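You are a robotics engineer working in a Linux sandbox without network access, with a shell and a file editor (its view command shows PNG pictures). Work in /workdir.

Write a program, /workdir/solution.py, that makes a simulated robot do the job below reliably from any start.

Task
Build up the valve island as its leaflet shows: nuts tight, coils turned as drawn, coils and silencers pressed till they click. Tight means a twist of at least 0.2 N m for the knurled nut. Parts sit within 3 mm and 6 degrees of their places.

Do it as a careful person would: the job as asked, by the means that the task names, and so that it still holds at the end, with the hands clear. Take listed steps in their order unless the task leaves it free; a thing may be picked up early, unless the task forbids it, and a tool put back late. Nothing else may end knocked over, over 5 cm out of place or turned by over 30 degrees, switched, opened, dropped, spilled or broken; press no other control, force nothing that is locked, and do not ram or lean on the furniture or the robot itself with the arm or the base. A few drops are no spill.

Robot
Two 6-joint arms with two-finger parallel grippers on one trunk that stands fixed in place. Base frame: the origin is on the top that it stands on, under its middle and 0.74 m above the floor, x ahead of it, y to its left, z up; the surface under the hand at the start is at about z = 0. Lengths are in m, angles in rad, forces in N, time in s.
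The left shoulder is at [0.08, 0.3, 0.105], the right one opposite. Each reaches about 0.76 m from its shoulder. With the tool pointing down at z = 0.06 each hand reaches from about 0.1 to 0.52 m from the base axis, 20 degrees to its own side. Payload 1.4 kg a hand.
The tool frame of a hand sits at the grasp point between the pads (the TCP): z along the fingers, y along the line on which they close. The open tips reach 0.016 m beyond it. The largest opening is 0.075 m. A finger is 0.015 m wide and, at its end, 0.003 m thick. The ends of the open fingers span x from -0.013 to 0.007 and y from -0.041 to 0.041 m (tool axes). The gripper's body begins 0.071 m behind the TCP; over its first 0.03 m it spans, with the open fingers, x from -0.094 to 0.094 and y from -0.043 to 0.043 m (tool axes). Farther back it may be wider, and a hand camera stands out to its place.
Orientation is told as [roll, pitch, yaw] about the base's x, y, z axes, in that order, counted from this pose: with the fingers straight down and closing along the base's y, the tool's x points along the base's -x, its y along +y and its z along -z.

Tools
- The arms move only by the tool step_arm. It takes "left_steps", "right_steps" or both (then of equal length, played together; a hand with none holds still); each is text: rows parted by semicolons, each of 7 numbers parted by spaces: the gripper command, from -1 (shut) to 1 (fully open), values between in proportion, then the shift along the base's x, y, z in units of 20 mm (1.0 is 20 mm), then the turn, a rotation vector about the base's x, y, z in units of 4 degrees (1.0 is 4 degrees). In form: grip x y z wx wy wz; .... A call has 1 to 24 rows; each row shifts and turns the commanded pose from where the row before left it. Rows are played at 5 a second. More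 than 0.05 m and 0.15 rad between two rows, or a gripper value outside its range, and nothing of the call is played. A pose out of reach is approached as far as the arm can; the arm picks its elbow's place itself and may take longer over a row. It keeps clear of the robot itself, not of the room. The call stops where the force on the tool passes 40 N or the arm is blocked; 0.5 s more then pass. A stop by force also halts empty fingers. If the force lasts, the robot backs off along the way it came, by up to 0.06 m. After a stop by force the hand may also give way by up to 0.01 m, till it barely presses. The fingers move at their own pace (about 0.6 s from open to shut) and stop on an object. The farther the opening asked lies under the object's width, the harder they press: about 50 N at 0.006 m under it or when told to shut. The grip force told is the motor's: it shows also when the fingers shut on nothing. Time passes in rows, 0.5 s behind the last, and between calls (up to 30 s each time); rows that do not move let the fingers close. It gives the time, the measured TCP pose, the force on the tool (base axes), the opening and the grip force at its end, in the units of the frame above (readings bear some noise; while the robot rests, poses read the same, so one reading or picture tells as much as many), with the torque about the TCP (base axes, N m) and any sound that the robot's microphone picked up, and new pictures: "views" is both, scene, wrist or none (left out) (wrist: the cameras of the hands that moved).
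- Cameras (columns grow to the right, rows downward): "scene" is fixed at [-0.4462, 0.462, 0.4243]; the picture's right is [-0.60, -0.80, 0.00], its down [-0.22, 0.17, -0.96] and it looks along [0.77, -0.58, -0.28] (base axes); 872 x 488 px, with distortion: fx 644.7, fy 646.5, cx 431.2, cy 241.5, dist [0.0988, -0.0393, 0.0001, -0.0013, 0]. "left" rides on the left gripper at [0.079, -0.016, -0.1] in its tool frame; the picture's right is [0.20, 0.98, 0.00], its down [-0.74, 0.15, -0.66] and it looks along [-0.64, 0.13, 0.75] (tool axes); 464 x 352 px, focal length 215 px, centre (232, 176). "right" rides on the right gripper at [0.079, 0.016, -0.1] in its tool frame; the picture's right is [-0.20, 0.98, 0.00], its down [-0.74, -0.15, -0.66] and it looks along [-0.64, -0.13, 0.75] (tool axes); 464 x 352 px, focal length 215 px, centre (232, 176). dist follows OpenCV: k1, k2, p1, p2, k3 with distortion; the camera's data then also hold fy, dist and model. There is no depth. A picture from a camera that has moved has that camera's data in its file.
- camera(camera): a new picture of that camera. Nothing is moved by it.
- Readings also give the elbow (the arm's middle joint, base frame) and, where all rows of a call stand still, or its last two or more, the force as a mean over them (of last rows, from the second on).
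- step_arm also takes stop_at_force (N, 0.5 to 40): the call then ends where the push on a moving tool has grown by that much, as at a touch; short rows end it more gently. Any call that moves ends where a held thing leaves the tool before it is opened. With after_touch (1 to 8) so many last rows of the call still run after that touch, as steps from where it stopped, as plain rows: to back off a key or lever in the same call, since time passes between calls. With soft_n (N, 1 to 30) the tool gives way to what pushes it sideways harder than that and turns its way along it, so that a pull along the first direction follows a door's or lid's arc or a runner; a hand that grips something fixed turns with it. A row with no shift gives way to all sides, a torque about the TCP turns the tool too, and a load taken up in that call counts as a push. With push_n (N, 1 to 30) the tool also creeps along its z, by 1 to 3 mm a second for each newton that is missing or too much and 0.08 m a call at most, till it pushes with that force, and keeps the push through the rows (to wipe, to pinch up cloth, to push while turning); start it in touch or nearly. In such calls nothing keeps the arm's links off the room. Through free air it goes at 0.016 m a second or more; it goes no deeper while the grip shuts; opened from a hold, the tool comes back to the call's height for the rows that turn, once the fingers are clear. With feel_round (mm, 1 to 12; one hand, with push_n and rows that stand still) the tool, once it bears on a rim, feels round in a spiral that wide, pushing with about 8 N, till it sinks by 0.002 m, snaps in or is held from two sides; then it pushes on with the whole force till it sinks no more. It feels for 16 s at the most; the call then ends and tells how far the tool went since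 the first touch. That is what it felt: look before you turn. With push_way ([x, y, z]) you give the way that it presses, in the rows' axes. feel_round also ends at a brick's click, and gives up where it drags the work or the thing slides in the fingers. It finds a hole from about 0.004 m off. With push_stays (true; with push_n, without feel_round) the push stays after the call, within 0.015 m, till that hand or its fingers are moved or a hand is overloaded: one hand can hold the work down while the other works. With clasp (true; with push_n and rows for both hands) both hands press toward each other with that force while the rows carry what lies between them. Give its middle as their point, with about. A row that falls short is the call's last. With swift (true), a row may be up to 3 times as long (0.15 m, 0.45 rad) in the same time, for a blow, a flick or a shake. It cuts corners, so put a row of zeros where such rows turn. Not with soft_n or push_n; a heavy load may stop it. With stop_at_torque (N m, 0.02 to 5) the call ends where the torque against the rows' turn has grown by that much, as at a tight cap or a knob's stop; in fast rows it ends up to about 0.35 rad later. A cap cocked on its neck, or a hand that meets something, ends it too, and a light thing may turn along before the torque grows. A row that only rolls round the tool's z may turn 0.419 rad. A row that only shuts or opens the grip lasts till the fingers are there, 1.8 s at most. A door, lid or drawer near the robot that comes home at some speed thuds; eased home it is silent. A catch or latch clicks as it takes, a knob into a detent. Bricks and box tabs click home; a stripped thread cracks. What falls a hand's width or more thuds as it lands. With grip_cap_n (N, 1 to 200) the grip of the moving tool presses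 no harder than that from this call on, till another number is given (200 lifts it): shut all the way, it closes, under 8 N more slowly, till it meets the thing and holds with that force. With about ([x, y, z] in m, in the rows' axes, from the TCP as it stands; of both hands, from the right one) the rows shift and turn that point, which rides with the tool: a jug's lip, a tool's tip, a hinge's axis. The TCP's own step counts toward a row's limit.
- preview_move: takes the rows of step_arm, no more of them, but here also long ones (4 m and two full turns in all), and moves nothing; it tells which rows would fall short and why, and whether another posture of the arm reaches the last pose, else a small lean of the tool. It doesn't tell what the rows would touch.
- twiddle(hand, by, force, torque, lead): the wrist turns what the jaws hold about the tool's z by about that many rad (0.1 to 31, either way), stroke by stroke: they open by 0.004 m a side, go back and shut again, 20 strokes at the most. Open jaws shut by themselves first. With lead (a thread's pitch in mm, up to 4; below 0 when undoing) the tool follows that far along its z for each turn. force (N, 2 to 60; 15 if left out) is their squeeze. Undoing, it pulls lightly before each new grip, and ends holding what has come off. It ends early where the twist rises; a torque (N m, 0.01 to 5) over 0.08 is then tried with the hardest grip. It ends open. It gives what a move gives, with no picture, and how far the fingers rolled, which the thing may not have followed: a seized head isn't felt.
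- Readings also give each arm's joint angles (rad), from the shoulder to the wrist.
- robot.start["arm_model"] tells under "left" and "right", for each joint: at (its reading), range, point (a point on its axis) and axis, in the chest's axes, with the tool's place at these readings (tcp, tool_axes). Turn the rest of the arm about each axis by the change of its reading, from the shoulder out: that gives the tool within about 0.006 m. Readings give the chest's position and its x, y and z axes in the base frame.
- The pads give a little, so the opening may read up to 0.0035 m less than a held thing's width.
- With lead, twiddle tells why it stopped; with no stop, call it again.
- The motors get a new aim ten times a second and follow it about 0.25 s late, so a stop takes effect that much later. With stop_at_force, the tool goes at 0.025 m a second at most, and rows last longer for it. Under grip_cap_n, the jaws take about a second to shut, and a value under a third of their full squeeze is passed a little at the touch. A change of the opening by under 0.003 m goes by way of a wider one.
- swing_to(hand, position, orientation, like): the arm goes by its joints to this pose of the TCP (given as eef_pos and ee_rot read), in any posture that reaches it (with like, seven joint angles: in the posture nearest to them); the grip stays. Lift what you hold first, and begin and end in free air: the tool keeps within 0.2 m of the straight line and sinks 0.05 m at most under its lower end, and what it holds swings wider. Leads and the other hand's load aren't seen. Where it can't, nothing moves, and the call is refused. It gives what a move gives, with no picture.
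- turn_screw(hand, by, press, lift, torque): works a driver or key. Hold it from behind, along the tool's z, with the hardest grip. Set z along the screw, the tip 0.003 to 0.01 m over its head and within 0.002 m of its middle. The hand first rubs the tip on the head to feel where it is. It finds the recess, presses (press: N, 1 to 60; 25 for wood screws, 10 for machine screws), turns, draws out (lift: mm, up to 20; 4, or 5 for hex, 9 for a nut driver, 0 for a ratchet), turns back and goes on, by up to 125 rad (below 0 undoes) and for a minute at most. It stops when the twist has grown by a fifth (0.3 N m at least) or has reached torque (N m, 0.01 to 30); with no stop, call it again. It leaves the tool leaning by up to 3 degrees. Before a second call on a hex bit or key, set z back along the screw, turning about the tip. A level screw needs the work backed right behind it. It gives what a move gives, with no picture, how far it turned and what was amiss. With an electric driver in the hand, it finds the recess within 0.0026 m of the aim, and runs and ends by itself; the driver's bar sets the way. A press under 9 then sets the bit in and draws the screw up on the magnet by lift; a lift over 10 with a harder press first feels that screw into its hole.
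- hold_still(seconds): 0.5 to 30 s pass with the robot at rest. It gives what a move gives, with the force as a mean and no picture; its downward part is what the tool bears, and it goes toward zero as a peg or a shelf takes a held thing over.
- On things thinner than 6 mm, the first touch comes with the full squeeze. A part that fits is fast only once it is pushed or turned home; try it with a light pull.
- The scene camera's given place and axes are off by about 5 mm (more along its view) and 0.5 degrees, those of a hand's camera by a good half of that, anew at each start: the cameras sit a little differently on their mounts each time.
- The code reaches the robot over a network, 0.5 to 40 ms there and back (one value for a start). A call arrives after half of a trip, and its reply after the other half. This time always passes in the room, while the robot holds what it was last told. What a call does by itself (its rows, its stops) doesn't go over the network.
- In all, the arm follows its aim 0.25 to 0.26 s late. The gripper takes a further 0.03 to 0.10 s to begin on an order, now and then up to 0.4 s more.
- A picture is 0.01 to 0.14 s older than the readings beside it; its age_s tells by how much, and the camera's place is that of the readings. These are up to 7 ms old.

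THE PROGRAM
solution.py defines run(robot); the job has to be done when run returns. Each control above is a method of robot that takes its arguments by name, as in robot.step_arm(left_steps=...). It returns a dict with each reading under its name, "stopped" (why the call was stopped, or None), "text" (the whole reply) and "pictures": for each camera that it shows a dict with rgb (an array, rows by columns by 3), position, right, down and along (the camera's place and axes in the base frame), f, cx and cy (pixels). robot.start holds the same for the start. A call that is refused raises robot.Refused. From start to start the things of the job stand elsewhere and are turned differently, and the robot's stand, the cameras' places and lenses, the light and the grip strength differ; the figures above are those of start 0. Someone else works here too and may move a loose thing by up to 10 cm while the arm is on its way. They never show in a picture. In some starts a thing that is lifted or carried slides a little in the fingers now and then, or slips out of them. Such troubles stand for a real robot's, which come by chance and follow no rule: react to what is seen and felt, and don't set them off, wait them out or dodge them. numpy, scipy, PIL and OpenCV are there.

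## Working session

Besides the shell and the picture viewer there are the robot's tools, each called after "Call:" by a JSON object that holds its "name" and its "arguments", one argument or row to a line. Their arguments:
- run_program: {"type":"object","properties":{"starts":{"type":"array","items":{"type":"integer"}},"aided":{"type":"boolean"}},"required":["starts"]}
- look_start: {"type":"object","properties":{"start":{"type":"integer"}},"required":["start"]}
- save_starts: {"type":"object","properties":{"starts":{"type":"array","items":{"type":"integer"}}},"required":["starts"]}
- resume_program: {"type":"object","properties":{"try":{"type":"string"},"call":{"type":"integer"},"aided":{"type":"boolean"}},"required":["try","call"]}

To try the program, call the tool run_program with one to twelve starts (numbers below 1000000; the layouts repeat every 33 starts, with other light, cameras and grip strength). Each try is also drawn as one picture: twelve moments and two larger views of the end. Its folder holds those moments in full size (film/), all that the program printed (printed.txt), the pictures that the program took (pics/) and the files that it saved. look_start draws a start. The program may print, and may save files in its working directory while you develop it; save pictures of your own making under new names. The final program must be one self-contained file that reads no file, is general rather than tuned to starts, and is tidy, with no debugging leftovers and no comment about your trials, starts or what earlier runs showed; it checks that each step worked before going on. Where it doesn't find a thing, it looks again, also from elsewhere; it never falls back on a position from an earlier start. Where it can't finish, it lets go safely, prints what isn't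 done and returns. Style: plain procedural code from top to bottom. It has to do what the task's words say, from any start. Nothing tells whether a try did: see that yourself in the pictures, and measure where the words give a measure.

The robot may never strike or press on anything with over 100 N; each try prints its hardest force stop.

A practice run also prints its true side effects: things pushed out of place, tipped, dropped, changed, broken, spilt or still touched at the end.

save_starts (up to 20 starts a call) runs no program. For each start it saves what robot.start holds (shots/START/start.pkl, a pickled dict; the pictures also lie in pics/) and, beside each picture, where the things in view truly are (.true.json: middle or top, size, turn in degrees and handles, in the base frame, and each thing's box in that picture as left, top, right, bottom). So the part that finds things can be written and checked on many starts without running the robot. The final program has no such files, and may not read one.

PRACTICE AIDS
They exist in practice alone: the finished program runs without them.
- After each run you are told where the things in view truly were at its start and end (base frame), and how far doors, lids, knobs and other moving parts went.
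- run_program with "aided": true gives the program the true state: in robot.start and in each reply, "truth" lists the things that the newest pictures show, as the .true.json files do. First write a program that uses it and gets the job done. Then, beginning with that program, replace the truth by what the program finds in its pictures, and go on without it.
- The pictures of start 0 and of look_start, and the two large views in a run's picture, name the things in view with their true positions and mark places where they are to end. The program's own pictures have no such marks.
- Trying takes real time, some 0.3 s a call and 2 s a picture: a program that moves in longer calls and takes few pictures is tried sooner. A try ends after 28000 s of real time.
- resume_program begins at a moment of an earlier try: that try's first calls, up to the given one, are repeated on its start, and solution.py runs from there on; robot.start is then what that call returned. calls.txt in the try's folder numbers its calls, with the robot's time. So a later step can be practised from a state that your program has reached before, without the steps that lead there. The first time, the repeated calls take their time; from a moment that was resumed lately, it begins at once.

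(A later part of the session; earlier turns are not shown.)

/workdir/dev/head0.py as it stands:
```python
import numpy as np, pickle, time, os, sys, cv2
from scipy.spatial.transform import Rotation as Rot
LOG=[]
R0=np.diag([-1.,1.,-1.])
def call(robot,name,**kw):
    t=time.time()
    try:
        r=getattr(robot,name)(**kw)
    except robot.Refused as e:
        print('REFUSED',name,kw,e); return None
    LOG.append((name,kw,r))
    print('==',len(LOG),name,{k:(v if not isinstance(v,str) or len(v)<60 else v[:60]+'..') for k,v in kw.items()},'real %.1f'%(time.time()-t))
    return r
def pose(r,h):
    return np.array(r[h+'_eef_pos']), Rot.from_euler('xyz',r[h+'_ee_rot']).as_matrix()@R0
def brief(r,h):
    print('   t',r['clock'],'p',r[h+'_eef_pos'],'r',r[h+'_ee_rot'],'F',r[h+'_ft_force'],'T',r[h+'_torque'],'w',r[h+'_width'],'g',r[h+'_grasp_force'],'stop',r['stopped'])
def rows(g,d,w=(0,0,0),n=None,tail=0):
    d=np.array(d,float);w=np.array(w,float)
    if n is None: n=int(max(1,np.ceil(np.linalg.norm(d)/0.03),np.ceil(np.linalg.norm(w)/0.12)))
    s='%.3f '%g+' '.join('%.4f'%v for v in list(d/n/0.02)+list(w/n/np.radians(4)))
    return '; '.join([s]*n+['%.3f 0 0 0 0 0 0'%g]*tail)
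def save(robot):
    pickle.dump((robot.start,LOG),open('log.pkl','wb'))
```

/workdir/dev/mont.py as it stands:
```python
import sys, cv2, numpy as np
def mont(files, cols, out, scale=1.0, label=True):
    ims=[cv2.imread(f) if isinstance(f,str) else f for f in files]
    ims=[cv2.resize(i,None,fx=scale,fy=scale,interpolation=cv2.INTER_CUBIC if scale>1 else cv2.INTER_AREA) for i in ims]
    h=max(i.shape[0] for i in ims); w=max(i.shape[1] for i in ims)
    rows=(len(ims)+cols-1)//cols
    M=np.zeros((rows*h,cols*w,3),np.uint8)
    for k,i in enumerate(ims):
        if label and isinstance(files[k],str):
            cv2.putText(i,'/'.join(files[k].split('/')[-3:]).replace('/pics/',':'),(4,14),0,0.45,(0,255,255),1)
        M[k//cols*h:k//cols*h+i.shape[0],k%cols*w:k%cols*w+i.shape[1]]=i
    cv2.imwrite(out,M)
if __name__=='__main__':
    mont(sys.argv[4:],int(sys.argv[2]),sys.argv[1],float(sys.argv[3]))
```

View /workdir/pics/m1.png

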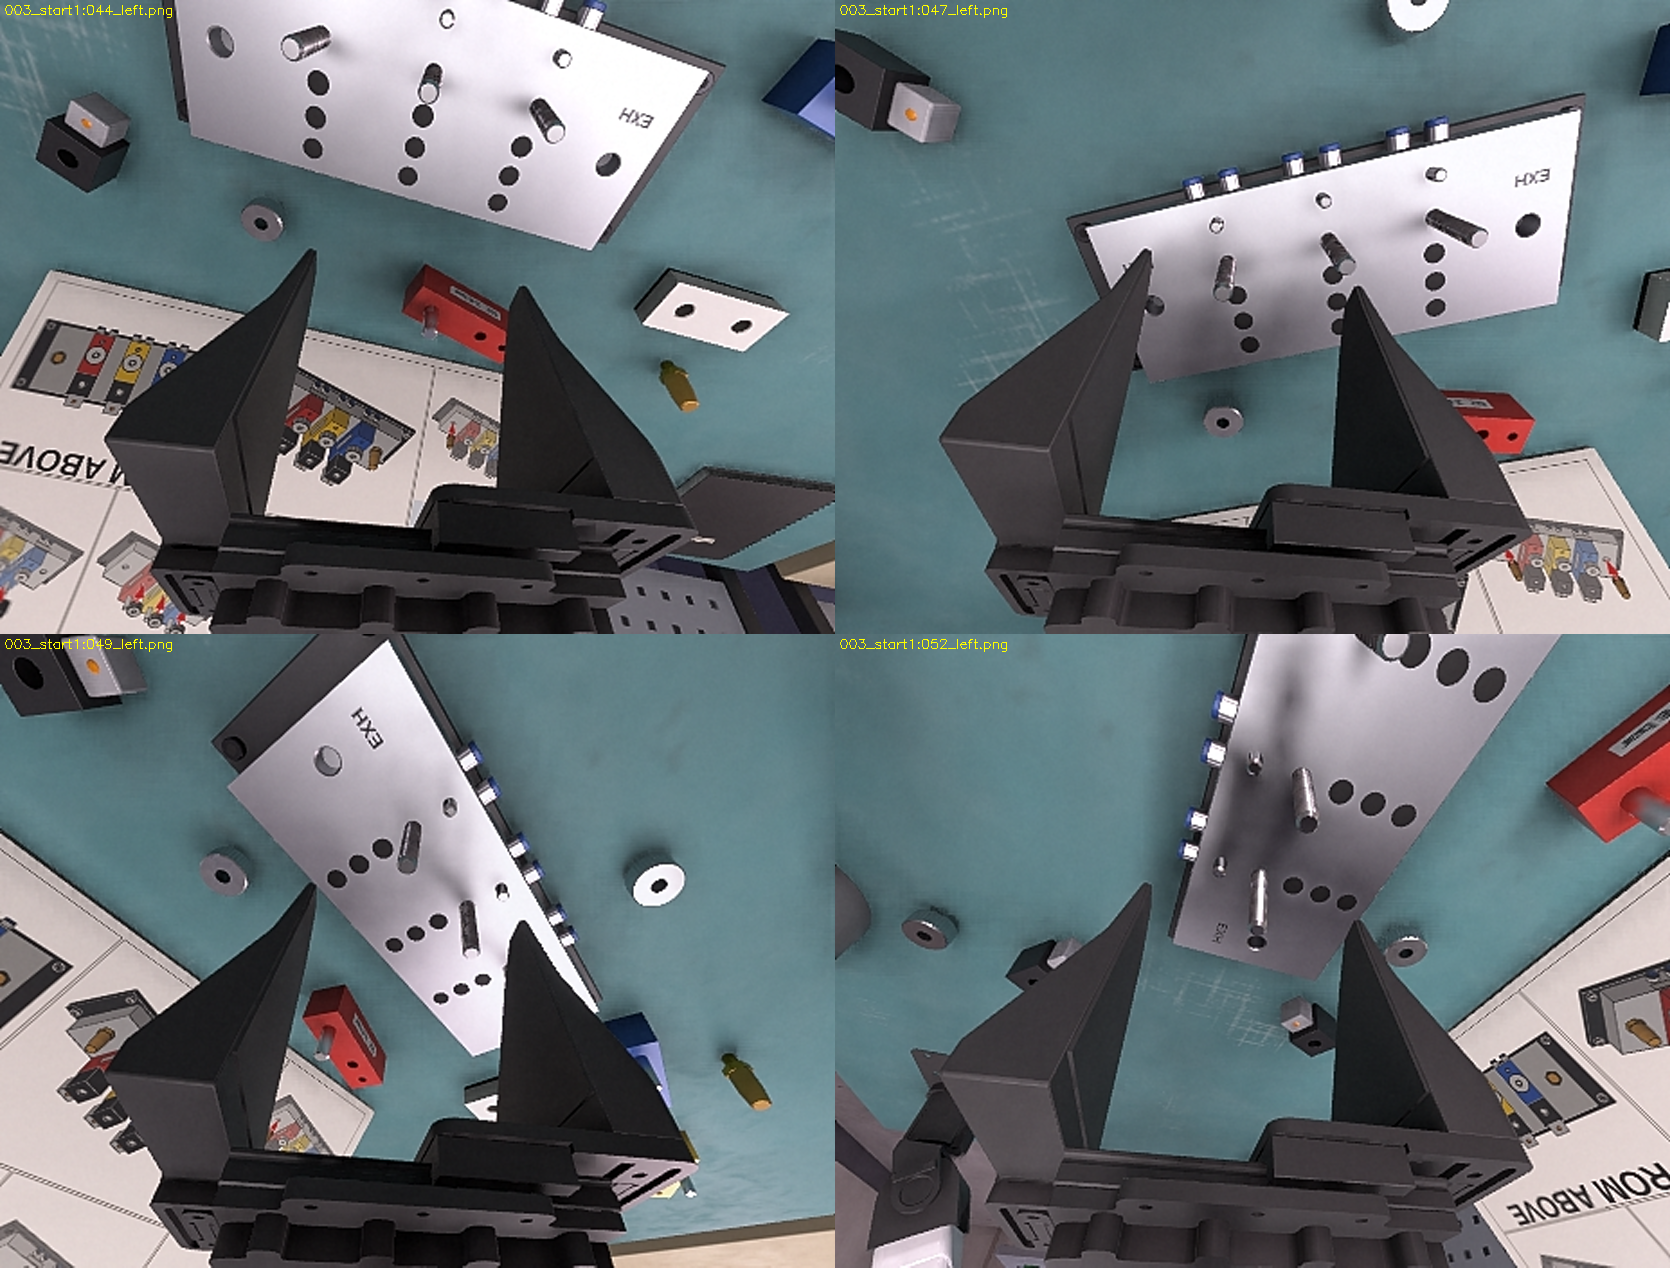

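```bash
cd /workdir && cat > dev/t_kin.py <<'E'
import pickle, numpy as np
from scipy.spatial.transform import Rotation as Rot
np.set_printoptions(precision=5,suppress=True,linewidth=150)
for h in ('left','right'):
  acc=[]
  for s in range(20):
    st=pickle.load(open(f'shots/{s}/start.pkl','rb'))
    m=st['arm_model'][h]
    tgt=[0,0,0,np.pi/2,np.pi/2,np.pi/2,0]
    P=np.array(m['point']+[m['tcp']]); A=np.array(m['axis']); T=np.array(m['tool_axes'])
    for j in range(7):
        if j==2: continue
        R=Rot.from_rotvec(A[j]/np.linalg.norm(A[j])*(tgt[j]-m['at'][j])).as_matrix()
        P[j+1:]=(P[j+1:]-P[j])@R.T+P[j]; A[j+1:]=A[j+1:]@R.T; T=T@R.T
    acc.append(np.vstack([P,A,T,st['chest position']]))
  acc=np.array(acc); print(h); print(np.hstack([acc.mean(0),acc.std(0)]))
for s in range(20):
    st=pickle.load(open(f'shots/{s}/start.pkl','rb'))
    o=[]
    for h in ('left','right'):
        p=np.array(st[h+'_eef_pos']);R=Rot.from_euler('xyz',st[h+'_ee_rot']).as_matrix()@np.diag([-1.,1,-1])
        c=st['pictures'][h]
        Rc=R.T@np.array([c['right'],c['down'],c['along']]).T
        o+= [p.round(2),(R.T@(c['position']-p)).round(4),Rot.from_matrix(Rc).as_rotvec().round(3),c['f']]
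    if s<8: print(s,*o)
E
python3 dev/t_kin.py
```

```text
left
[[ 0.06     0.3     -0.0409   0.       0.       0.     ]
 [ 0.08     0.29998 -0.       0.       0.00001  0.     ]
 [ 0.08     0.29998 -0.       0.       0.00001  0.     ]
 [ 0.07998  0.29998  0.26403  0.00003  0.00003  0.00002]
 [ 0.32499  0.29999  0.32403  0.00002  0.00002  0.00003]
 [ 0.36448  0.29999  0.25003  0.00003  0.00004  0.00003]
 [ 0.32497  0.30001  0.21473  0.00003  0.00003  0.00003]
 [ 0.28097  0.3      0.08373  0.00003  0.00003  0.00003]
 [ 0.       0.      -1.       0.       0.       0.     ]
 [-0.00001  1.00001  0.       0.00006  0.       0.     ]
 [ 0.       0.       0.       0.       0.       0.     ]
 [-0.00001  1.00001  0.       0.00006  0.       0.     ]
 [-0.00001  1.00001  0.       0.00006  0.       0.     ]
 [ 1.00002  0.00001 -0.00001  0.00001  0.00006  0.00008]
 [ 0.00003 -0.00001  1.00002  0.00008  0.00005  0.00001]
 [-1.00001 -0.       0.00002  0.00001  0.00008  0.00008]
 [ 0.00002  1.00001  0.00001  0.00008  0.       0.00005]
 [-0.00003  0.00001 -1.00002  0.00008  0.00005  0.00001]
 [-0.      -0.00001  0.10499  0.0001   0.00007  0.00013]]
right
[[ 0.06    -0.3     -0.0409   0.       0.       0.     ]
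 [ 0.08    -0.29998  0.       0.       0.00001  0.     ]
 [ 0.08    -0.29998  0.       0.       0.00001  0.     ]
 [ 0.07998 -0.29997  0.26403  0.00003  0.00003  0.00002]
 [ 0.32498 -0.29998  0.32404  0.00003  0.00003  0.00004]
 [ 0.36448 -0.30001  0.25003  0.00004  0.00003  0.00004]
 [ 0.32498 -0.30001  0.21474  0.00004  0.00004  0.00004]
 [ 0.28097 -0.30001  0.08374  0.00003  0.00003  0.00003]
 [ 0.       0.       1.       0.       0.       0.     ]
 [ 0.00002  1.00001  0.       0.00005  0.       0.     ]
 [ 0.       0.       0.       0.       0.       0.     ]
 [ 0.00002  1.00001  0.       0.00005  0.       0.     ]
 [ 0.00002  1.00001 -0.       0.00005  0.       0.     ]
 [-1.00001  0.00002  0.00002  0.00001  0.00005  0.0001 ]
 [-0.00002  0.00001 -1.00001  0.00009  0.00006  0.00001]
 [-1.00001  0.00004  0.00002  0.00001  0.00006  0.00009]
 [ 0.00004  1.00001  0.00001  0.00005  0.       0.00005]
 [-0.00002  0.00001 -1.00001  0.00009  0.00006  0.00001]
 [-0.      -0.00001  0.10499  0.0001   0.00007  0.00013]]
0 [0.4  0.3  0.13] [ 0.0779 -0.0164 -0.1   ] [-0.601 -0.488  1.304] 214.8 [ 0.4  -0.3   0.13] [ 0.0791  0.0164 -0.1003] [-0.515 -0.633  1.69 ] 214.8
1 [0.4  0.3  0.13] [ 0.0794 -0.0163 -0.1001] [-0.599 -0.488  1.303] 214.8 [ 0.4  -0.3   0.13] [ 0.0782  0.0163 -0.1007] [-0.516 -0.631  1.689] 214.8
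2 [0.4  0.3  0.13] [ 0.0788 -0.0154 -0.0998] [-0.599 -0.488  1.303] 214.8 [ 0.4  -0.3   0.13] [ 0.0787  0.0162 -0.1006] [-0.513 -0.632  1.689] 214.8
3 [0.4  0.3  0.13] [ 0.0782 -0.0157 -0.1002] [-0.602 -0.489  1.305] 214.8 [ 0.4  -0.3   0.13] [ 0.079   0.016  -0.1008] [-0.517 -0.632  1.689] 214.8
4 [0.4  0.3  0.13] [ 0.0779 -0.0168 -0.0998] [-0.6   -0.486  1.306] 214.8 [ 0.4  -0.3   0.13] [ 0.079   0.0166 -0.1007] [-0.514 -0.63   1.692] 214.8
5 [0.4  0.3  0.13] [ 0.0788 -0.0156 -0.1002] [-0.597 -0.487  1.306] 214.8 [ 0.4  -0.3   0.13] [ 0.0783  0.016  -0.1002] [-0.513 -0.631  1.691] 214.8
6 [0.4  0.3  0.12] [ 0.0781 -0.0161 -0.0999] [-0.598 -0.49   1.304] 214.8 [ 0.4  -0.3   0.13] [ 0.0785  0.0161 -0.1006] [-0.513 -0.633  1.691] 214.8
7 [0.4  0.3  0.14] [ 0.0792 -0.0155 -0.1001] [-0.598 -0.488  1.304] 214.8 [ 0.4  -0.3   0.13] [ 0.0782  0.0161 -0.1004] [-0.514 -0.634  1.689] 214.8
```

```bash
cd /workdir && cat > dev/kin.py <<'E'
import numpy as np
from scipy.spatial.transform import Rotation as Rot
SIDE={'left':1.0,'right':-1.0}
def rx(a):
    c,s=np.cos(a),np.sin(a); return np.array([[1,0,0],[0,c,-s],[0,s,c]])
def ry(a):
    c,s=np.cos(a),np.sin(a); return np.array([[c,0,s],[0,1,0],[-s,0,c]])
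def rz(a):
    c,s=np.cos(a),np.sin(a); return np.array([[c,-s,0],[s,c,0],[0,0,1]])
def frame(R=np.eye(3),p=(0,0,0)):
    T=np.eye(4);T[:3,:3]=R;T[:3,3]=p;return T
def inv(T):
    return frame(T[:3,:3].T,-T[:3,:3].T@T[:3,3])
def chain(h,q):
    out=[];T=np.eye(4)
    for p,R in (((0.06,0.3*SIDE[h],0.105),rz(q[0])),((0.02,0,0),ry(q[1])),((0,0,0.264),ry(q[2]-np.pi/2)),((0.245,0,0.06),ry(q[3]-np.pi/2)),((0,0,-0.074),rx(q[4])),((0,0,0),rz(q[5])),((-0.044,0,-0.1663),np.eye(3))):
        T=T@frame(R,p);out.append(T)
    return out
def fk(h,q): return chain(h,q)[-1]
def ik(h,T):
    R=T[:3,:3];W=T[:3,3]+R@[0.044,0,0.1663]-[0.06,0.3*SIDE[h],0.105]
    a=np.arctan2(W[1],W[0]);M=rz(-a)@R
    pitch=np.arctan2(M[0,2],M[2,2]);b=-np.arcsin(np.clip(M[1,2],-1,1));c=np.arctan2(M[1,0],M[1,1])
    r=np.hypot(W[0],W[1])-0.02+0.074*np.sin(pitch);z=W[2]+0.074*np.cos(pitch)
    L1,L2=0.264,np.hypot(0.245,0.06);d=np.hypot(r,z)
    k=(d*d-L1*L1-L2*L2)/(2*L1*L2)
    if abs(k)>1: return None
    e=np.arccos(k);q2=np.arctan2(r,z)-np.arctan2(L2*np.sin(e),L1+L2*np.cos(e))
    q3=e+np.arctan2(0.06,0.245)
    return np.array([a,q2,q3,np.pi+pitch-q2-q3,b,c])
LO=np.array([-2.58,-1.535,0.45,-1.535,-1.535,-2.059]);HI=np.array([2.58,2.059,3.054,1.535,1.535,2.059])
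def margin(q): return -1 if q is None else min((q-LO).min(),(HI-q).min())
def hand(r,h): return frame(Rot.from_euler('xyz',r[h+'_ee_rot']).as_matrix(),r[h+'_eef_pos'])
def joints(r,h):
    q=r[h+'_joint angles'];s=SIDE[h];return np.array([-s*q[0],q[1],q[3],q[4],s*(q[5]-np.pi/2),s*q[6]])
def camT(c): 
    return frame(Rot.from_matrix(np.array([c['right'],c['down'],c['along']]).T).as_matrix(),c['position'])
_R0=np.diag([-1.,1,-1])
MOUNT={'left':frame(_R0@Rot.from_rotvec([-0.599,-0.488,1.304]).as_matrix(),(-0.0786,-0.016,0.1003)),'right':frame(_R0@Rot.from_rotvec([-0.514,-0.632,1.690]).as_matrix(),(-0.0786,0.016,0.1003))}
def proj(C,P,f=214.8):
    X=(np.atleast_2d(P)-C[:3,3])@C[:3,:3]
    return X[:,:2]/X[:,2:]*f+[232,176],X[:,2]
E
cat > dev/exp2.py <<'E'
def swing(robot,h,T):
    return call(robot,'swing_to',hand=h,position=[float(v) for v in T[:3,3]],orientation=[float(v) for v in Rot.from_matrix(T[:3,:3]).as_euler('xyz')])
def views(h,P,n,rng,zmin,dist,vmax=130):
    out=[]
    for _ in range(100000):
        R=rz(rng.uniform(-np.pi,np.pi))@rx(rng.normal(0,0.2))@ry(rng.normal(0,0.25))
        uv=np.array([rng.uniform(150,310),rng.uniform(60,vmax)])
        ray=R@MOUNT[h][:3,:3]@np.append((uv-[232,176])/214.8,1);ray/=np.linalg.norm(ray)
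        if ray[2]>-0.6: continue
        T=frame(R,P-ray*rng.uniform(*dist)-R@MOUNT[h][:3,3])
        q=ik(h,T)
        if margin(q)<0.03 or T[2,3]<zmin or T[0,3]>0.38 or np.hypot(*T[:2,3])<0.2 or q[2]>2.4 or R[2,2]<0.88: continue
        out.append((q,T))
        if len(out)==n: break
    out.sort(key=lambda x:x[0][5])
    return [T for q,T in out]
def run(robot):
    rng=np.random.default_rng(0)
    tr=robot.start['truth']
    st=[t for t in tr if t['name']=='silencer stand'][0]['centre']
    M=np.array([st[0]-0.075,st[1]-0.22,0.035])
    for h in ('left','right'):
        for T in views(h,M,40 if abs(M[1]-0.3*SIDE[h])<0.42 else 12,rng,0.125,(0.17,0.30)):
            if swing(robot,h,T) is None: continue
            call(robot,'camera',camera=h)
        for g in (0.5,0,-0.5,-1,1):
            call(robot,'step_arm',views='wrist',**{h+'_steps':'%f 0 0 0 0 0 0'%g})
        swing(robot,h,frame(rz(SIDE[h]*0.8),(0.28,0.5*SIDE[h],0.13)))
    save(robot)
E
cat dev/head0.py dev/kin.py dev/exp2.py > solution.py
python3 - <<'E'
import sys;sys.path.insert(0,'/workdir/dev')
from kin import *
import pickle
st=pickle.load(open('/workdir/shots/0/start.pkl','rb'))
for h in SIDE: print(ik(h,hand(st,h)),joints(st,h))
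print(ik('left',frame(Rot.from_euler('xyz',[0.002, 0.302, -0.499]).as_matrix(),[0.2807, 0.1502, 0.1002])))
E
```

```text
[-0.00378377  0.43625784  1.26585958  1.44445201 -0.00402885  0.00578375] [-0.003       0.436       1.267       1.443      -0.00379633  0.005     ]
[ 0.00416343  0.43488727  1.26899334  1.43569142  0.00398962 -0.00516346] [ 0.003       0.435       1.271       1.435       0.00379633 -0.005     ]
[-0.57241047  0.42678364  1.49848383  1.51770028 -0.01982153  0.07009638]
```

Call:
{"name": "run_program", "arguments": {
  "starts": [1,14,0,9],
  "aided": true
}}

```text
start 1: the program ran to its end; ended at 66 s after 116 calls; force stops 0; side effects: none; picture: runs/004_start1/film.png
truly, at the start (base frame, m): yellow valve middle [0.266, 0.568, 0.026], turned 150.0 degrees; red valve middle [0.419, 0.245, 0.026], turned 163.0 degrees; knurled nut middle [0.387, 0.097, 0.008], turned 16.0 degrees; solenoid coil middle [0.169, -0.004, 0.013], turned -46.0 degrees; knurled nut middle [0.187, 0.233, 0.008], turned -105.0 degrees; solenoid coil middle [0.365, -0.003, 0.013], turned 61.0 degrees; knurled nut middle [0.091, 0.0, 0.008], turned -102.0 degrees; solenoid coil middle [0.175, -0.223, 0.013], turned 133.0 degrees; silencer middle [0.178, 0.432, 0.022], turned 28.0 degrees; silencer middle [0.427, 0.423, 0.022], turned 113.0 degrees; silencer stand middle [0.365, 0.405, 0.009], turned -90.0 degrees; leaflet middle [0.578, 0.142, 0.133], turned -89.0 degrees; notebook middle [0.64, 0.65, 0.007], turned -82.0 degrees
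truly, at the end (base frame, m): blue valve middle [0.24, 0.388, 0.026], turned 172.0 degrees; red valve middle [0.419, 0.245, 0.026], turned 163.0 degrees; knurled nut middle [0.387, 0.097, 0.008], turned 16.0 degrees; solenoid coil middle [0.169, -0.004, 0.013], turned -46.0 degrees; knurled nut middle [0.187, 0.233, 0.008], turned -105.0 degrees; solenoid coil middle [0.365, -0.003, 0.013], turned 61.0 degrees; knurled nut middle [0.091, 0.0, 0.008], turned -102.0 degrees; solenoid coil middle [0.175, -0.223, 0.013], turned 133.0 degrees; silencer middle [0.178, 0.432, 0.022], turned 28.0 degrees; silencer middle [0.427, 0.423, 0.022], turned 113.0 degrees; silencer stand middle [0.365, 0.405, 0.009], turned -90.0 degrees; notebook middle [0.64, 0.65, 0.007], turned -82.0 degrees
.3
== 94 camera {'camera': 'right'} real 0.7
== 95 swing_to {'hand': 'right', 'position': [0.2599494722235031, 0.11971965249336528, 0.15470927364564235], 'orientation': [0.3070046223204244, -0.32322749288624975, 0.11321165126960357]} real 0.4
== 96 camera {'camera': 'right'} real 0.5
== 97 swing_to {'hand': 'right', 'position': [0.28057000819603706, 0.0635866401396215, 0.16196577620973668], 'orientation': [0.30086301866993137, -0.042329136053579575, 0.01972562233592401]} real 0.3
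== 98 camera {'camera': 'right'} real 0.3
== 99 swing_to {'hand': 'right', 'position': [0.2656781313117129, 0.13113778578562515, 0.15028852105385293], 'orientation': [0.06935073793838664, -0.41213208252873024, 0.5431204430873686]} real 0.3
== 100 camera {'camera': 'right'} real 0.4
== 101 swing_to {'hand': 'right', 'position': [0.21932568567843083, 0.12930416233890063, 0.17843749672165105], 'orientation': [-0.2554002984553422, -0.364030082095834, 1.1868788789572688]} real 0.3
== 102 camera {'camera': 'right'} real 0.3
== 103 swing_to {'hand': 'right', 'position': [0.3310470830493551, 0.07973509705255638, 0.14075614318193108], 'orientation': [0.1438594334845421, -0.3749874895324221, 1.2291473715861825]} real 0.4
== 104 camera {'camera': 'right'} real 0.4
== 105 swing_to {'hand': 'right', 'position': [0.2872969250146912, 0.11545795053707131, 0.19227090709254482], 'orientation': [-0.11049246398740009, -0.4575011751787388, 1.9351313722706782]} real 0.3
== 106 camera {'camera': 'right'} real 0.6
== 107 swing_to {'hand': 'right', 'position': [0.29980043521235367, 0.10465326263145376, 0.1767079540501827], 'orientation': [-0.40345358351047755, -0.18075154319059772, 2.523730446738571]} real 0.4
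== 108 camera {'camera': 'right'} real 0.7
== 109 swing_to {'hand': 'right', 'position': [0.25849942304070506, 0.13305262874066628, 0.12822181874215188], 'orientation': [-0.35332110634463, -0.023470741322547894, 2.7635029998657554]} real 0.3
== 110 camera {'camera': 'right'} real 0.6
== 111 step_arm {'views': 'wrist', 'right_steps': '0.500000 0 0 0 0 0 0'} real 0.6
== 112 step_arm {'views': 'wrist', 'right_steps': '0.000000 0 0 0 0 0 0'} real 0.5
== 113 step_arm {'views': 'wrist', 'right_steps': '-0.500000 0 0 0 0 0 0'} real 0.6
== 114 step_arm {'views': 'wrist', 'right_steps': '-1.000000 0 0 0 0 0 0'} real 0.5
== 115 step_arm {'views': 'wrist', 'right_steps': '1.000000 0 0 0 0 0 0'} real 0.9
== 116 swing_to {'hand': 'right', 'position': [0.28, -0.5, 0.13], 'orientation': [0.0, 0.0, -0.8]} real 0.7

start 14: the program ran to its end; ended at 93 s after 172 calls; force stops 0; side effects: none; picture: runs/004_start14/film.png
truly, at the start (base frame, m): blue valve middle [0.148, 0.034, 0.026], turned 122.0 degrees; yellow valve middle [0.459, 0.345, 0.026], turned -161.0 degrees; red valve middle [0.209, 0.343, 0.026], turned 138.0 degrees; knurled nut middle [0.377, -0.301, 0.008], turned 127.0 degrees; solenoid coil middle [0.484, -0.264, 0.013], turned -15.0 degrees; knurled nut middle [0.35, -0.14, 0.008], turned 42.0 degrees; solenoid coil middle [0.29, -0.196, 0.013], turned -137.0 degrees; knurled nut middle [0.289, -0.328, 0.008], turned -13.0 degrees; solenoid coil middle [0.12, -0.114, 0.013], turned 128.0 degrees; silencer middle [0.175, 0.119, 0.022], turned 93.0 degrees; silencer middle [0.294, 0.226, 0.022], turned 104.0 degrees; silencer stand middle [0.365, 0.255, 0.009], turned -90.0 degrees; leaflet middle [0.558, 0.013, 0.133], turned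 -82.0 degrees; notebook middle [0.64, 0.5, 0.007], turned -82.0 degrees
truly, at the end (base frame, m): blue valve middle [0.148, 0.034, 0.026], turned 122.0 degrees; yellow valve middle [0.459, 0.345, 0.026], turned -161.0 degrees; red valve middle [0.209, 0.343, 0.026], turned 138.0 degrees; knurled nut middle [0.377, -0.301, 0.008], turned 127.0 degrees; solenoid coil middle [0.484, -0.264, 0.013], turned -15.0 degrees; knurled nut middle [0.35, -0.14, 0.008], turned 42.0 degrees; solenoid coil middle [0.29, -0.196, 0.013], turned -137.0 degrees; knurled nut middle [0.289, -0.328, 0.008], turned -13.0 degrees; solenoid coil middle [0.12, -0.114, 0.013], turned 128.0 degrees; silencer middle [0.175, 0.119, 0.022], turned 93.0 degrees; silencer middle [0.294, 0.226, 0.022], turned 104.0 degrees; silencer stand middle [0.365, 0.255, 0.009], turned -90.0 degrees; notebook middle [0.64, 0.5, 0.007], turned -82.0 degrees
ra {'camera': 'right'} real 0.7
== 151 swing_to {'hand': 'right', 'position': [0.26279482837700224, 0.017218143263750346, 0.13229495600208696], 'orientation': [-0.01362063251883705, 0.021456899907847715, 2.280412040735553]} real 0.3
== 152 camera {'camera': 'right'} real 0.3
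== 153 swing_to {'hand': 'right', 'position': [0.3226261916497944, 0.037615807880067145, 0.18304324265394692], 'orientation': [-0.18579735338039627, -0.11138961622935106, 2.2373344276300697]} real 0.3
== 154 camera {'camera': 'right'} real 0.3
== 155 swing_to {'hand': 'right', 'position': [0.33886197033305937, 0.047948536886324986, 0.14489193614628323], 'orientation': [-0.19916398494107712, -0.3347458141951041, 2.209598317452656]} real 0.3
== 156 camera {'camera': 'right'} real 0.3
== 157 swing_to {'hand': 'right', 'position': [0.24566575992191358, 0.06202626481906547, 0.1499952042393789], 'orientation': [-0.3125464150885813, 0.23027824946809305, 2.5217375507875337]} real 0.3
== 158 camera {'camera': 'right'} real 0.3
== 159 swing_to {'hand': 'right', 'position': [0.2542891610597509, -0.022954733999959454, 0.12930219617908545], 'orientation': [-0.043336787397925125, -0.3109573617675314, 2.3902406415584108]} real 0.3
== 160 camera {'camera': 'right'} real 0.5
== 161 swing_to {'hand': 'right', 'position': [0.2742671996782231, 0.08018177668109155, 0.1376745746567148], 'orientation': [-0.1406854923411951, 0.23344868736419322, 2.7928959579899173]} real 0.5
== 162 camera {'camera': 'right'} real 0.7
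== 163 swing_to {'hand': 'right', 'position': [0.29980043521235367, -0.04534673736854626, 0.1767079540501827], 'orientation': [-0.40345358351047755, -0.18075154319059772, 2.523730446738571]} real 0.3
== 164 camera {'camera': 'right'} real 0.3
== 165 swing_to {'hand': 'right', 'position': [0.2774587502670493, 0.014515357518425448, 0.14629954048948077], 'orientation': [-0.11791714659639596, 0.18655552216747062, 2.8747634746027213]} real 0.3
== 166 camera {'camera': 'right'} real 0.4
== 167 step_arm {'views': 'wrist', 'right_steps': '0.500000 0 0 0 0 0 0'} real 0.6
== 168 step_arm {'views': 'wrist', 'right_steps': '0.000000 0 0 0 0 0 0'} real 0.5
== 169 step_arm {'views': 'wrist', 'right_steps': '-0.500000 0 0 0 0 0 0'} real 0.6
== 170 step_arm {'views': 'wrist', 'right_steps': '-1.000000 0 0 0 0 0 0'} real 0.6
== 171 step_arm {'views': 'wrist', 'right_steps': '1.000000 0 0 0 0 0 0'} real 1.0
== 172 swing_to {'hand': 'right', 'position': [0.28, -0.5, 0.13], 'orientation': [0.0, 0.0, -0.8]} real 0.8

start 0: the program ran to its end; ended at 93 s after 172 calls; force stops 0; side effects: none; picture: runs/004_start0/film.png
truly, at the start (base frame, m): blue valve middle [0.151, 0.209, 0.026], turned -176.0 degrees; yellow valve middle [0.127, 0.015, 0.026], turned -170.0 degrees; red valve middle [0.148, -0.151, 0.026], turned 141.0 degrees; knurled nut middle [0.05, -0.14, 0.008], turned -123.0 degrees; solenoid coil middle [0.168, -0.523, 0.013], turned 94.0 degrees; knurled nut middle [0.398, -0.192, 0.008], turned -149.0 degrees; solenoid coil middle [0.405, -0.108, 0.013], turned 16.0 degrees; knurled nut middle [0.229, -0.416, 0.008], turned -19.0 degrees; solenoid coil middle [0.413, -0.322, 0.013], turned -164.0 degrees; silencer middle [0.411, 0.075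, 0.022], turned -7.0 degrees; silencer middle [0.353, -0.072, 0.022], turned 30.0 degrees; silencer stand middle [0.365, 0.105, 0.009], turned -90.0 degrees; leaflet middle [0.599, -0.16, 0.133], turned -81.0 degrees; notebook middle [0.64, 0.35, 0.007], turned -82.0 degrees
truly, at the end (base frame, m): blue valve middle [0.151, 0.209, 0.026], turned -176.0 degrees; yellow valve middle [0.127, 0.015, 0.026], turned -170.0 degrees; red valve middle [0.148, -0.151, 0.026], turned 141.0 degrees; knurled nut middle [0.05, -0.14, 0.008], turned -123.0 degrees; solenoid coil middle [0.168, -0.523, 0.013], turned 94.0 degrees; knurled nut middle [0.398, -0.192, 0.008], turned -149.0 degrees; solenoid coil middle [0.405, -0.108, 0.013], turned 16.0 degrees; knurled nut middle [0.229, -0.416, 0.008], turned -19.0 degrees; solenoid coil middle [0.413, -0.322, 0.013], turned -164.0 degrees; silencer middle [0.411, 0.075, 0.022], turned -7.0 degrees; silencer middle [0.353, -0.072, 0.022], turned 30.0 degrees; notebook middle [0.64, 0.35, 0.007], turned -82.0 degrees; silencer stand middle [0.365, 0.105, 0.009], turned -90.0 degrees
150 camera {'camera': 'right'} real 0.3
== 151 swing_to {'hand': 'right', 'position': [0.2322100505526189, -0.09709214160870419, 0.20339402771153695], 'orientation': [-0.22676761630550435, 0.380727787329483, 2.5791648217882432]} real 0.3
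== 152 camera {'camera': 'right'} real 0.3
== 153 swing_to {'hand': 'right', 'position': [0.20041062502657608, -0.15878211659073824, 0.15891122278547545], 'orientation': [-0.2426570202500571, 0.2624255868390388, 2.6153915489303707]} real 0.3
== 154 camera {'camera': 'right'} real 0.3
== 155 swing_to {'hand': 'right', 'position': [0.1893587613611834, -0.18120905537513993, 0.1393486736590226], 'orientation': [-0.2569770305531036, 0.14727274722368078, 2.5606046738349484]} real 0.2
== 156 camera {'camera': 'right'} real 0.3
== 157 swing_to {'hand': 'right', 'position': [0.3140139407395578, -0.08408535217948523, 0.15930966025824594], 'orientation': [-0.20462107831559884, -0.04961771586500374, 2.2882600826973842]} real 0.3
== 158 camera {'camera': 'right'} real 0.7
== 159 swing_to {'hand': 'right', 'position': [0.3474117827012385, -0.10024521440260598, 0.20264899191108243], 'orientation': [-0.12052929181974403, 0.21243885369903315, 2.462754124423533]} real 0.3
== 160 camera {'camera': 'right'} real 0.3
== 161 swing_to {'hand': 'right', 'position': [0.24299016409686025, -0.1096834858946633, 0.1807511110156624], 'orientation': [0.032167912323927794, 0.21470564478734744, 2.786957074297883]} real 0.3
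== 162 camera {'camera': 'right'} real 0.4
== 163 swing_to {'hand': 'right', 'position': [0.36044721185610773, -0.11696437378178581, 0.17362261791731537], 'orientation': [-0.24059621957683341, 0.029178530550470816, 2.440514287734058]} real 0.4
== 164 camera {'camera': 'right'} real 0.4
== 165 swing_to {'hand': 'right', 'position': [0.2694443540671446, -0.13575994889923243, 0.1730260503788828], 'orientation': [0.008310691123457836, 0.2790320698076305, 2.892042023423866]} real 0.3
== 166 camera {'camera': 'right'} real 0.3
== 167 step_arm {'views': 'wrist', 'right_steps': '0.500000 0 0 0 0 0 0'} real 0.5
== 168 step_arm {'views': 'wrist', 'right_steps': '0.000000 0 0 0 0 0 0'} real 0.6
== 169 step_arm {'views': 'wrist', 'right_steps': '-0.500000 0 0 0 0 0 0'} real 0.9
== 170 step_arm {'views': 'wrist', 'right_steps': '-1.000000 0 0 0 0 0 0'} real 0.6
== 171 step_arm {'views': 'wrist', 'right_steps': '1.000000 0 0 0 0 0 0'} real 0.6
== 172 swing_to {'hand': 'right', 'position': [0.28, -0.5, 0.13], 'orientation': [0.0, 0.0, -0.8]} real 0.5

start 9: the program ran to its end; ended at 96 s after 172 calls; force stops 0; side effects: none; picture: runs/004_start9/film.png
truly, at the start (base frame, m): blue valve middle [0.267, 0.205, 0.026], turned -99.0 degrees; yellow valve middle [0.195, 0.296, 0.026], turned 73.0 degrees; red valve middle [0.394, 0.347, 0.026], turned 171.0 degrees; knurled nut middle [0.379, -0.11, 0.008], turned -50.0 degrees; solenoid coil middle [0.401, -0.181, 0.013], turned -57.0 degrees; knurled nut middle [0.232, -0.239, 0.008], turned -76.0 degrees; solenoid coil middle [0.173, -0.199, 0.013], turned 64.0 degrees; solenoid coil middle [0.191, -0.413, 0.013], turned -109.0 degrees; silencer middle [0.175, 0.041, 0.022], turned 65.0 degrees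; silencer middle [0.476, 0.231, 0.022], turned -29.0 degrees; silencer stand middle [0.365, 0.205, 0.009], turned -90.0 degrees; leaflet middle [0.591, -0.126, 0.133], turned -97.0 degrees; notebook middle [0.64, 0.45, 0.007], turned -82.0 degrees
truly, at the end (base frame, m): blue valve middle [0.267, 0.205, 0.026], turned -99.0 degrees; yellow valve middle [0.195, 0.296, 0.026], turned 73.0 degrees; red valve middle [0.394, 0.347, 0.026], turned 171.0 degrees; knurled nut middle [0.379, -0.11, 0.008], turned -50.0 degrees; solenoid coil middle [0.401, -0.181, 0.013], turned -57.0 degrees; knurled nut middle [0.232, -0.239, 0.008], turned -76.0 degrees; solenoid coil middle [0.173, -0.199, 0.013], turned 64.0 degrees; solenoid coil middle [0.191, -0.413, 0.013], turned -109.0 degrees; silencer middle [0.175, 0.041, 0.022], turned 65.0 degrees; silencer middle [0.476, 0.231, 0.022], turned -29.0 degrees; silencer stand middle [0.365, 0.205, 0.009], turned -90.0 degrees; notebook middle [0.64, 0.45, 0.007], turned -82.0 degrees
{'camera': 'right'} real 0.8
== 151 swing_to {'hand': 'right', 'position': [0.24566575992191358, 0.012026264819065456, 0.1499952042393789], 'orientation': [-0.3125464150885813, 0.23027824946809305, 2.5217375507875337]} real 0.3
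== 152 camera {'camera': 'right'} real 0.3
== 153 swing_to {'hand': 'right', 'position': [0.3226261916497944, -0.012384192119932871, 0.18304324265394692], 'orientation': [-0.18579735338039627, -0.11138961622935106, 2.2373344276300697]} real 0.3
== 154 camera {'camera': 'right'} real 0.4
== 155 swing_to {'hand': 'right', 'position': [0.33886197033305937, -0.002051463113675031, 0.14489193614628323], 'orientation': [-0.19916398494107712, -0.3347458141951041, 2.209598317452656]} real 0.3
== 156 camera {'camera': 'right'} real 0.3
== 157 swing_to {'hand': 'right', 'position': [0.2542891610597509, -0.07295473399995947, 0.12930219617908545], 'orientation': [-0.043336787397925125, -0.3109573617675314, 2.3902406415584108]} real 0.3
== 158 camera {'camera': 'right'} real 0.4
== 159 swing_to {'hand': 'right', 'position': [0.2742671996782231, 0.030181776681091534, 0.1376745746567148], 'orientation': [-0.1406854923411951, 0.23344868736419322, 2.7928959579899173]} real 0.3
== 160 camera {'camera': 'right'} real 0.3
== 161 swing_to {'hand': 'right', 'position': [0.2524340417945515, -0.0007697964457968852, 0.13158863217325567], 'orientation': [0.07537141221819743, 0.14499231302304483, 2.911637330018439]} real 0.4
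== 162 camera {'camera': 'right'} real 0.7
== 163 swing_to {'hand': 'right', 'position': [0.29980043521235367, -0.09534673736854628, 0.1767079540501827], 'orientation': [-0.40345358351047755, -0.18075154319059772, 2.523730446738571]} real 0.4
== 164 camera {'camera': 'right'} real 0.3
== 165 swing_to {'hand': 'right', 'position': [0.2404775501836499, -0.05998681972113433, 0.12872678041303026], 'orientation': [0.012887610307865227, -0.057066160094976004, 2.839623022904982]} real 0.5
== 166 camera {'camera': 'right'} real 0.4
== 167 step_arm {'views': 'wrist', 'right_steps': '0.500000 0 0 0 0 0 0'} real 0.6
== 168 step_arm {'views': 'wrist', 'right_steps': '0.000000 0 0 0 0 0 0'} real 0.6
== 169 step_arm {'views': 'wrist', 'right_steps': '-0.500000 0 0 0 0 0 0'} real 0.6
== 170 step_arm {'views': 'wrist', 'right_steps': '-1.000000 0 0 0 0 0 0'} real 0.6
== 171 step_arm {'views': 'wrist', 'right_steps': '1.000000 0 0 0 0 0 0'} real 1.0
== 172 swing_to {'hand': 'right', 'position': [0.28, -0.5, 0.13], 'orientation': [0.0, 0.0, -0.8]} real 0.9
```

```bash
cd /workdir && cat > dev/dv.py <<'E'
import sys; sys.path.insert(0,'/workdir/dev')
import pickle, cv2, numpy as np, json
from kin import *
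from mont import mont
np.set_printoptions(precision=4,suppress=True,linewidth=170)
def load(run):
    st,log=pickle.load(open(f'/workdir/runs/{run}/log.pkl','rb'))
    out=[];last=st
    for n,kw,r in log:
        if 'left_eef_pos' in r: last=r
        for h,c in r.get('pictures',{}).items():
            if h in SIDE: out.append(dict(h=h,rgb=c['rgb'],C=camT(c),H=hand(last,h),q=joints(last,h),w=last[h+'_width'],r=last,name=n))
    return st,log,out
def rect(rgb,C,z,x0,x1,y0,y1,res):
    xs=np.arange(x1,x0,-res);ys=np.arange(y1,y0,-res)
    X,Y=np.meshgrid(xs,ys,indexing='ij')
    uv,d=proj(C,np.stack([X.ravel(),Y.ravel(),np.full(X.size,z)],1))
    uv[d<0]=-10
    return cv2.remap(rgb,uv.reshape(*X.shape,2).astype(np.float32),None,cv2.INTER_CUBIC)
def bgr(a): return np.ascontiguousarray(a[:,:,::-1])
def dark_ellipses(rgb):
    g=cv2.GaussianBlur(rgb.max(2),(0,0),0.7)
    out=[]
    for t in (25,35,48,65,85,110,140):
        cs,_=cv2.findContours((g<t).astype(np.uint8),cv2.RETR_LIST,cv2.CHAIN_APPROX_NONE)
        for c in cs:
            if not 10<len(c)<150 or cv2.contourArea(c,True)>0: continue
            (u,v),(a,b),th=cv2.fitEllipse(c)
            if a<3 or b>3*a: continue
            d=(c[:,0]-[u,v])@rz(np.radians(th))[:2,:2]/[a/2,b/2]
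            err=np.std(np.hypot(*d.T))*np.sqrt(a*b)/2
            if err>0.4: continue
            if any(np.hypot(u-o[0],v-o[1])<3 for o in out): continue
            out.append((u,v,a,b,th))
    res=[]
    gf=g.astype(np.float32)
    for u,v,a,b,th in out:
        ok=True
        for it in range(2):
            an=np.linspace(0,2*np.pi,32,endpoint=False)
            Rm=rz(np.radians(th))[:2,:2]
            P=np.stack([np.cos(an)*a/2,np.sin(an)*b/2],1)@Rm.T+[u,v]
            N=np.stack([np.cos(an)*b,np.sin(an)*a],1)@Rm.T;N/=np.linalg.norm(N,axis=1)[:,None]
            s=np.arange(-2.5,3.01,0.25)
            S=cv2.remap(gf,(P[:,None]+N[:,None]*s[:,None]).astype(np.float32),None,cv2.INTER_CUBIC,borderMode=cv2.BORDER_REPLICATE)
            G=np.maximum(np.diff(S,axis=1),0)**3
            off=(G*(s[1:]-0.125)).sum(1)/(G.sum(1)+1e-9)
            Q=P+N*off[:,None]
            (u,v),(a,b),th=cv2.fitEllipse(Q.astype(np.float32))
        if np.std(off)<0.3 and 4<u<460 and 4<v<348: res.append((u,v,a,b,th,np.std(off)))
    return np.array(res).reshape(-1,6)
E
python3 - <<'E'
import sys; sys.path.insert(0,'/workdir/dev')
from dv import *
st,log,V=load('004_start1')
print(log[1][2].keys(), log[1][2]['text'][:200])
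ims=[]
for v in V[5:36:6]:
    im=v['rgb'].copy()
    for e in dark_ellipses(v['rgb']): cv2.circle(im,(round(e[0]),round(e[1])),1,(255,0,0),-1)
    ims.append(bgr(rect(im,v['C'],0.035,0.2,0.4,0.04,0.32,0.0005)))
mont(ims,3,'pics/m1.png')
E
```

```text
dict_keys(['stopped', 'text', 'taken', 'truth', 'pictures']) taken
```

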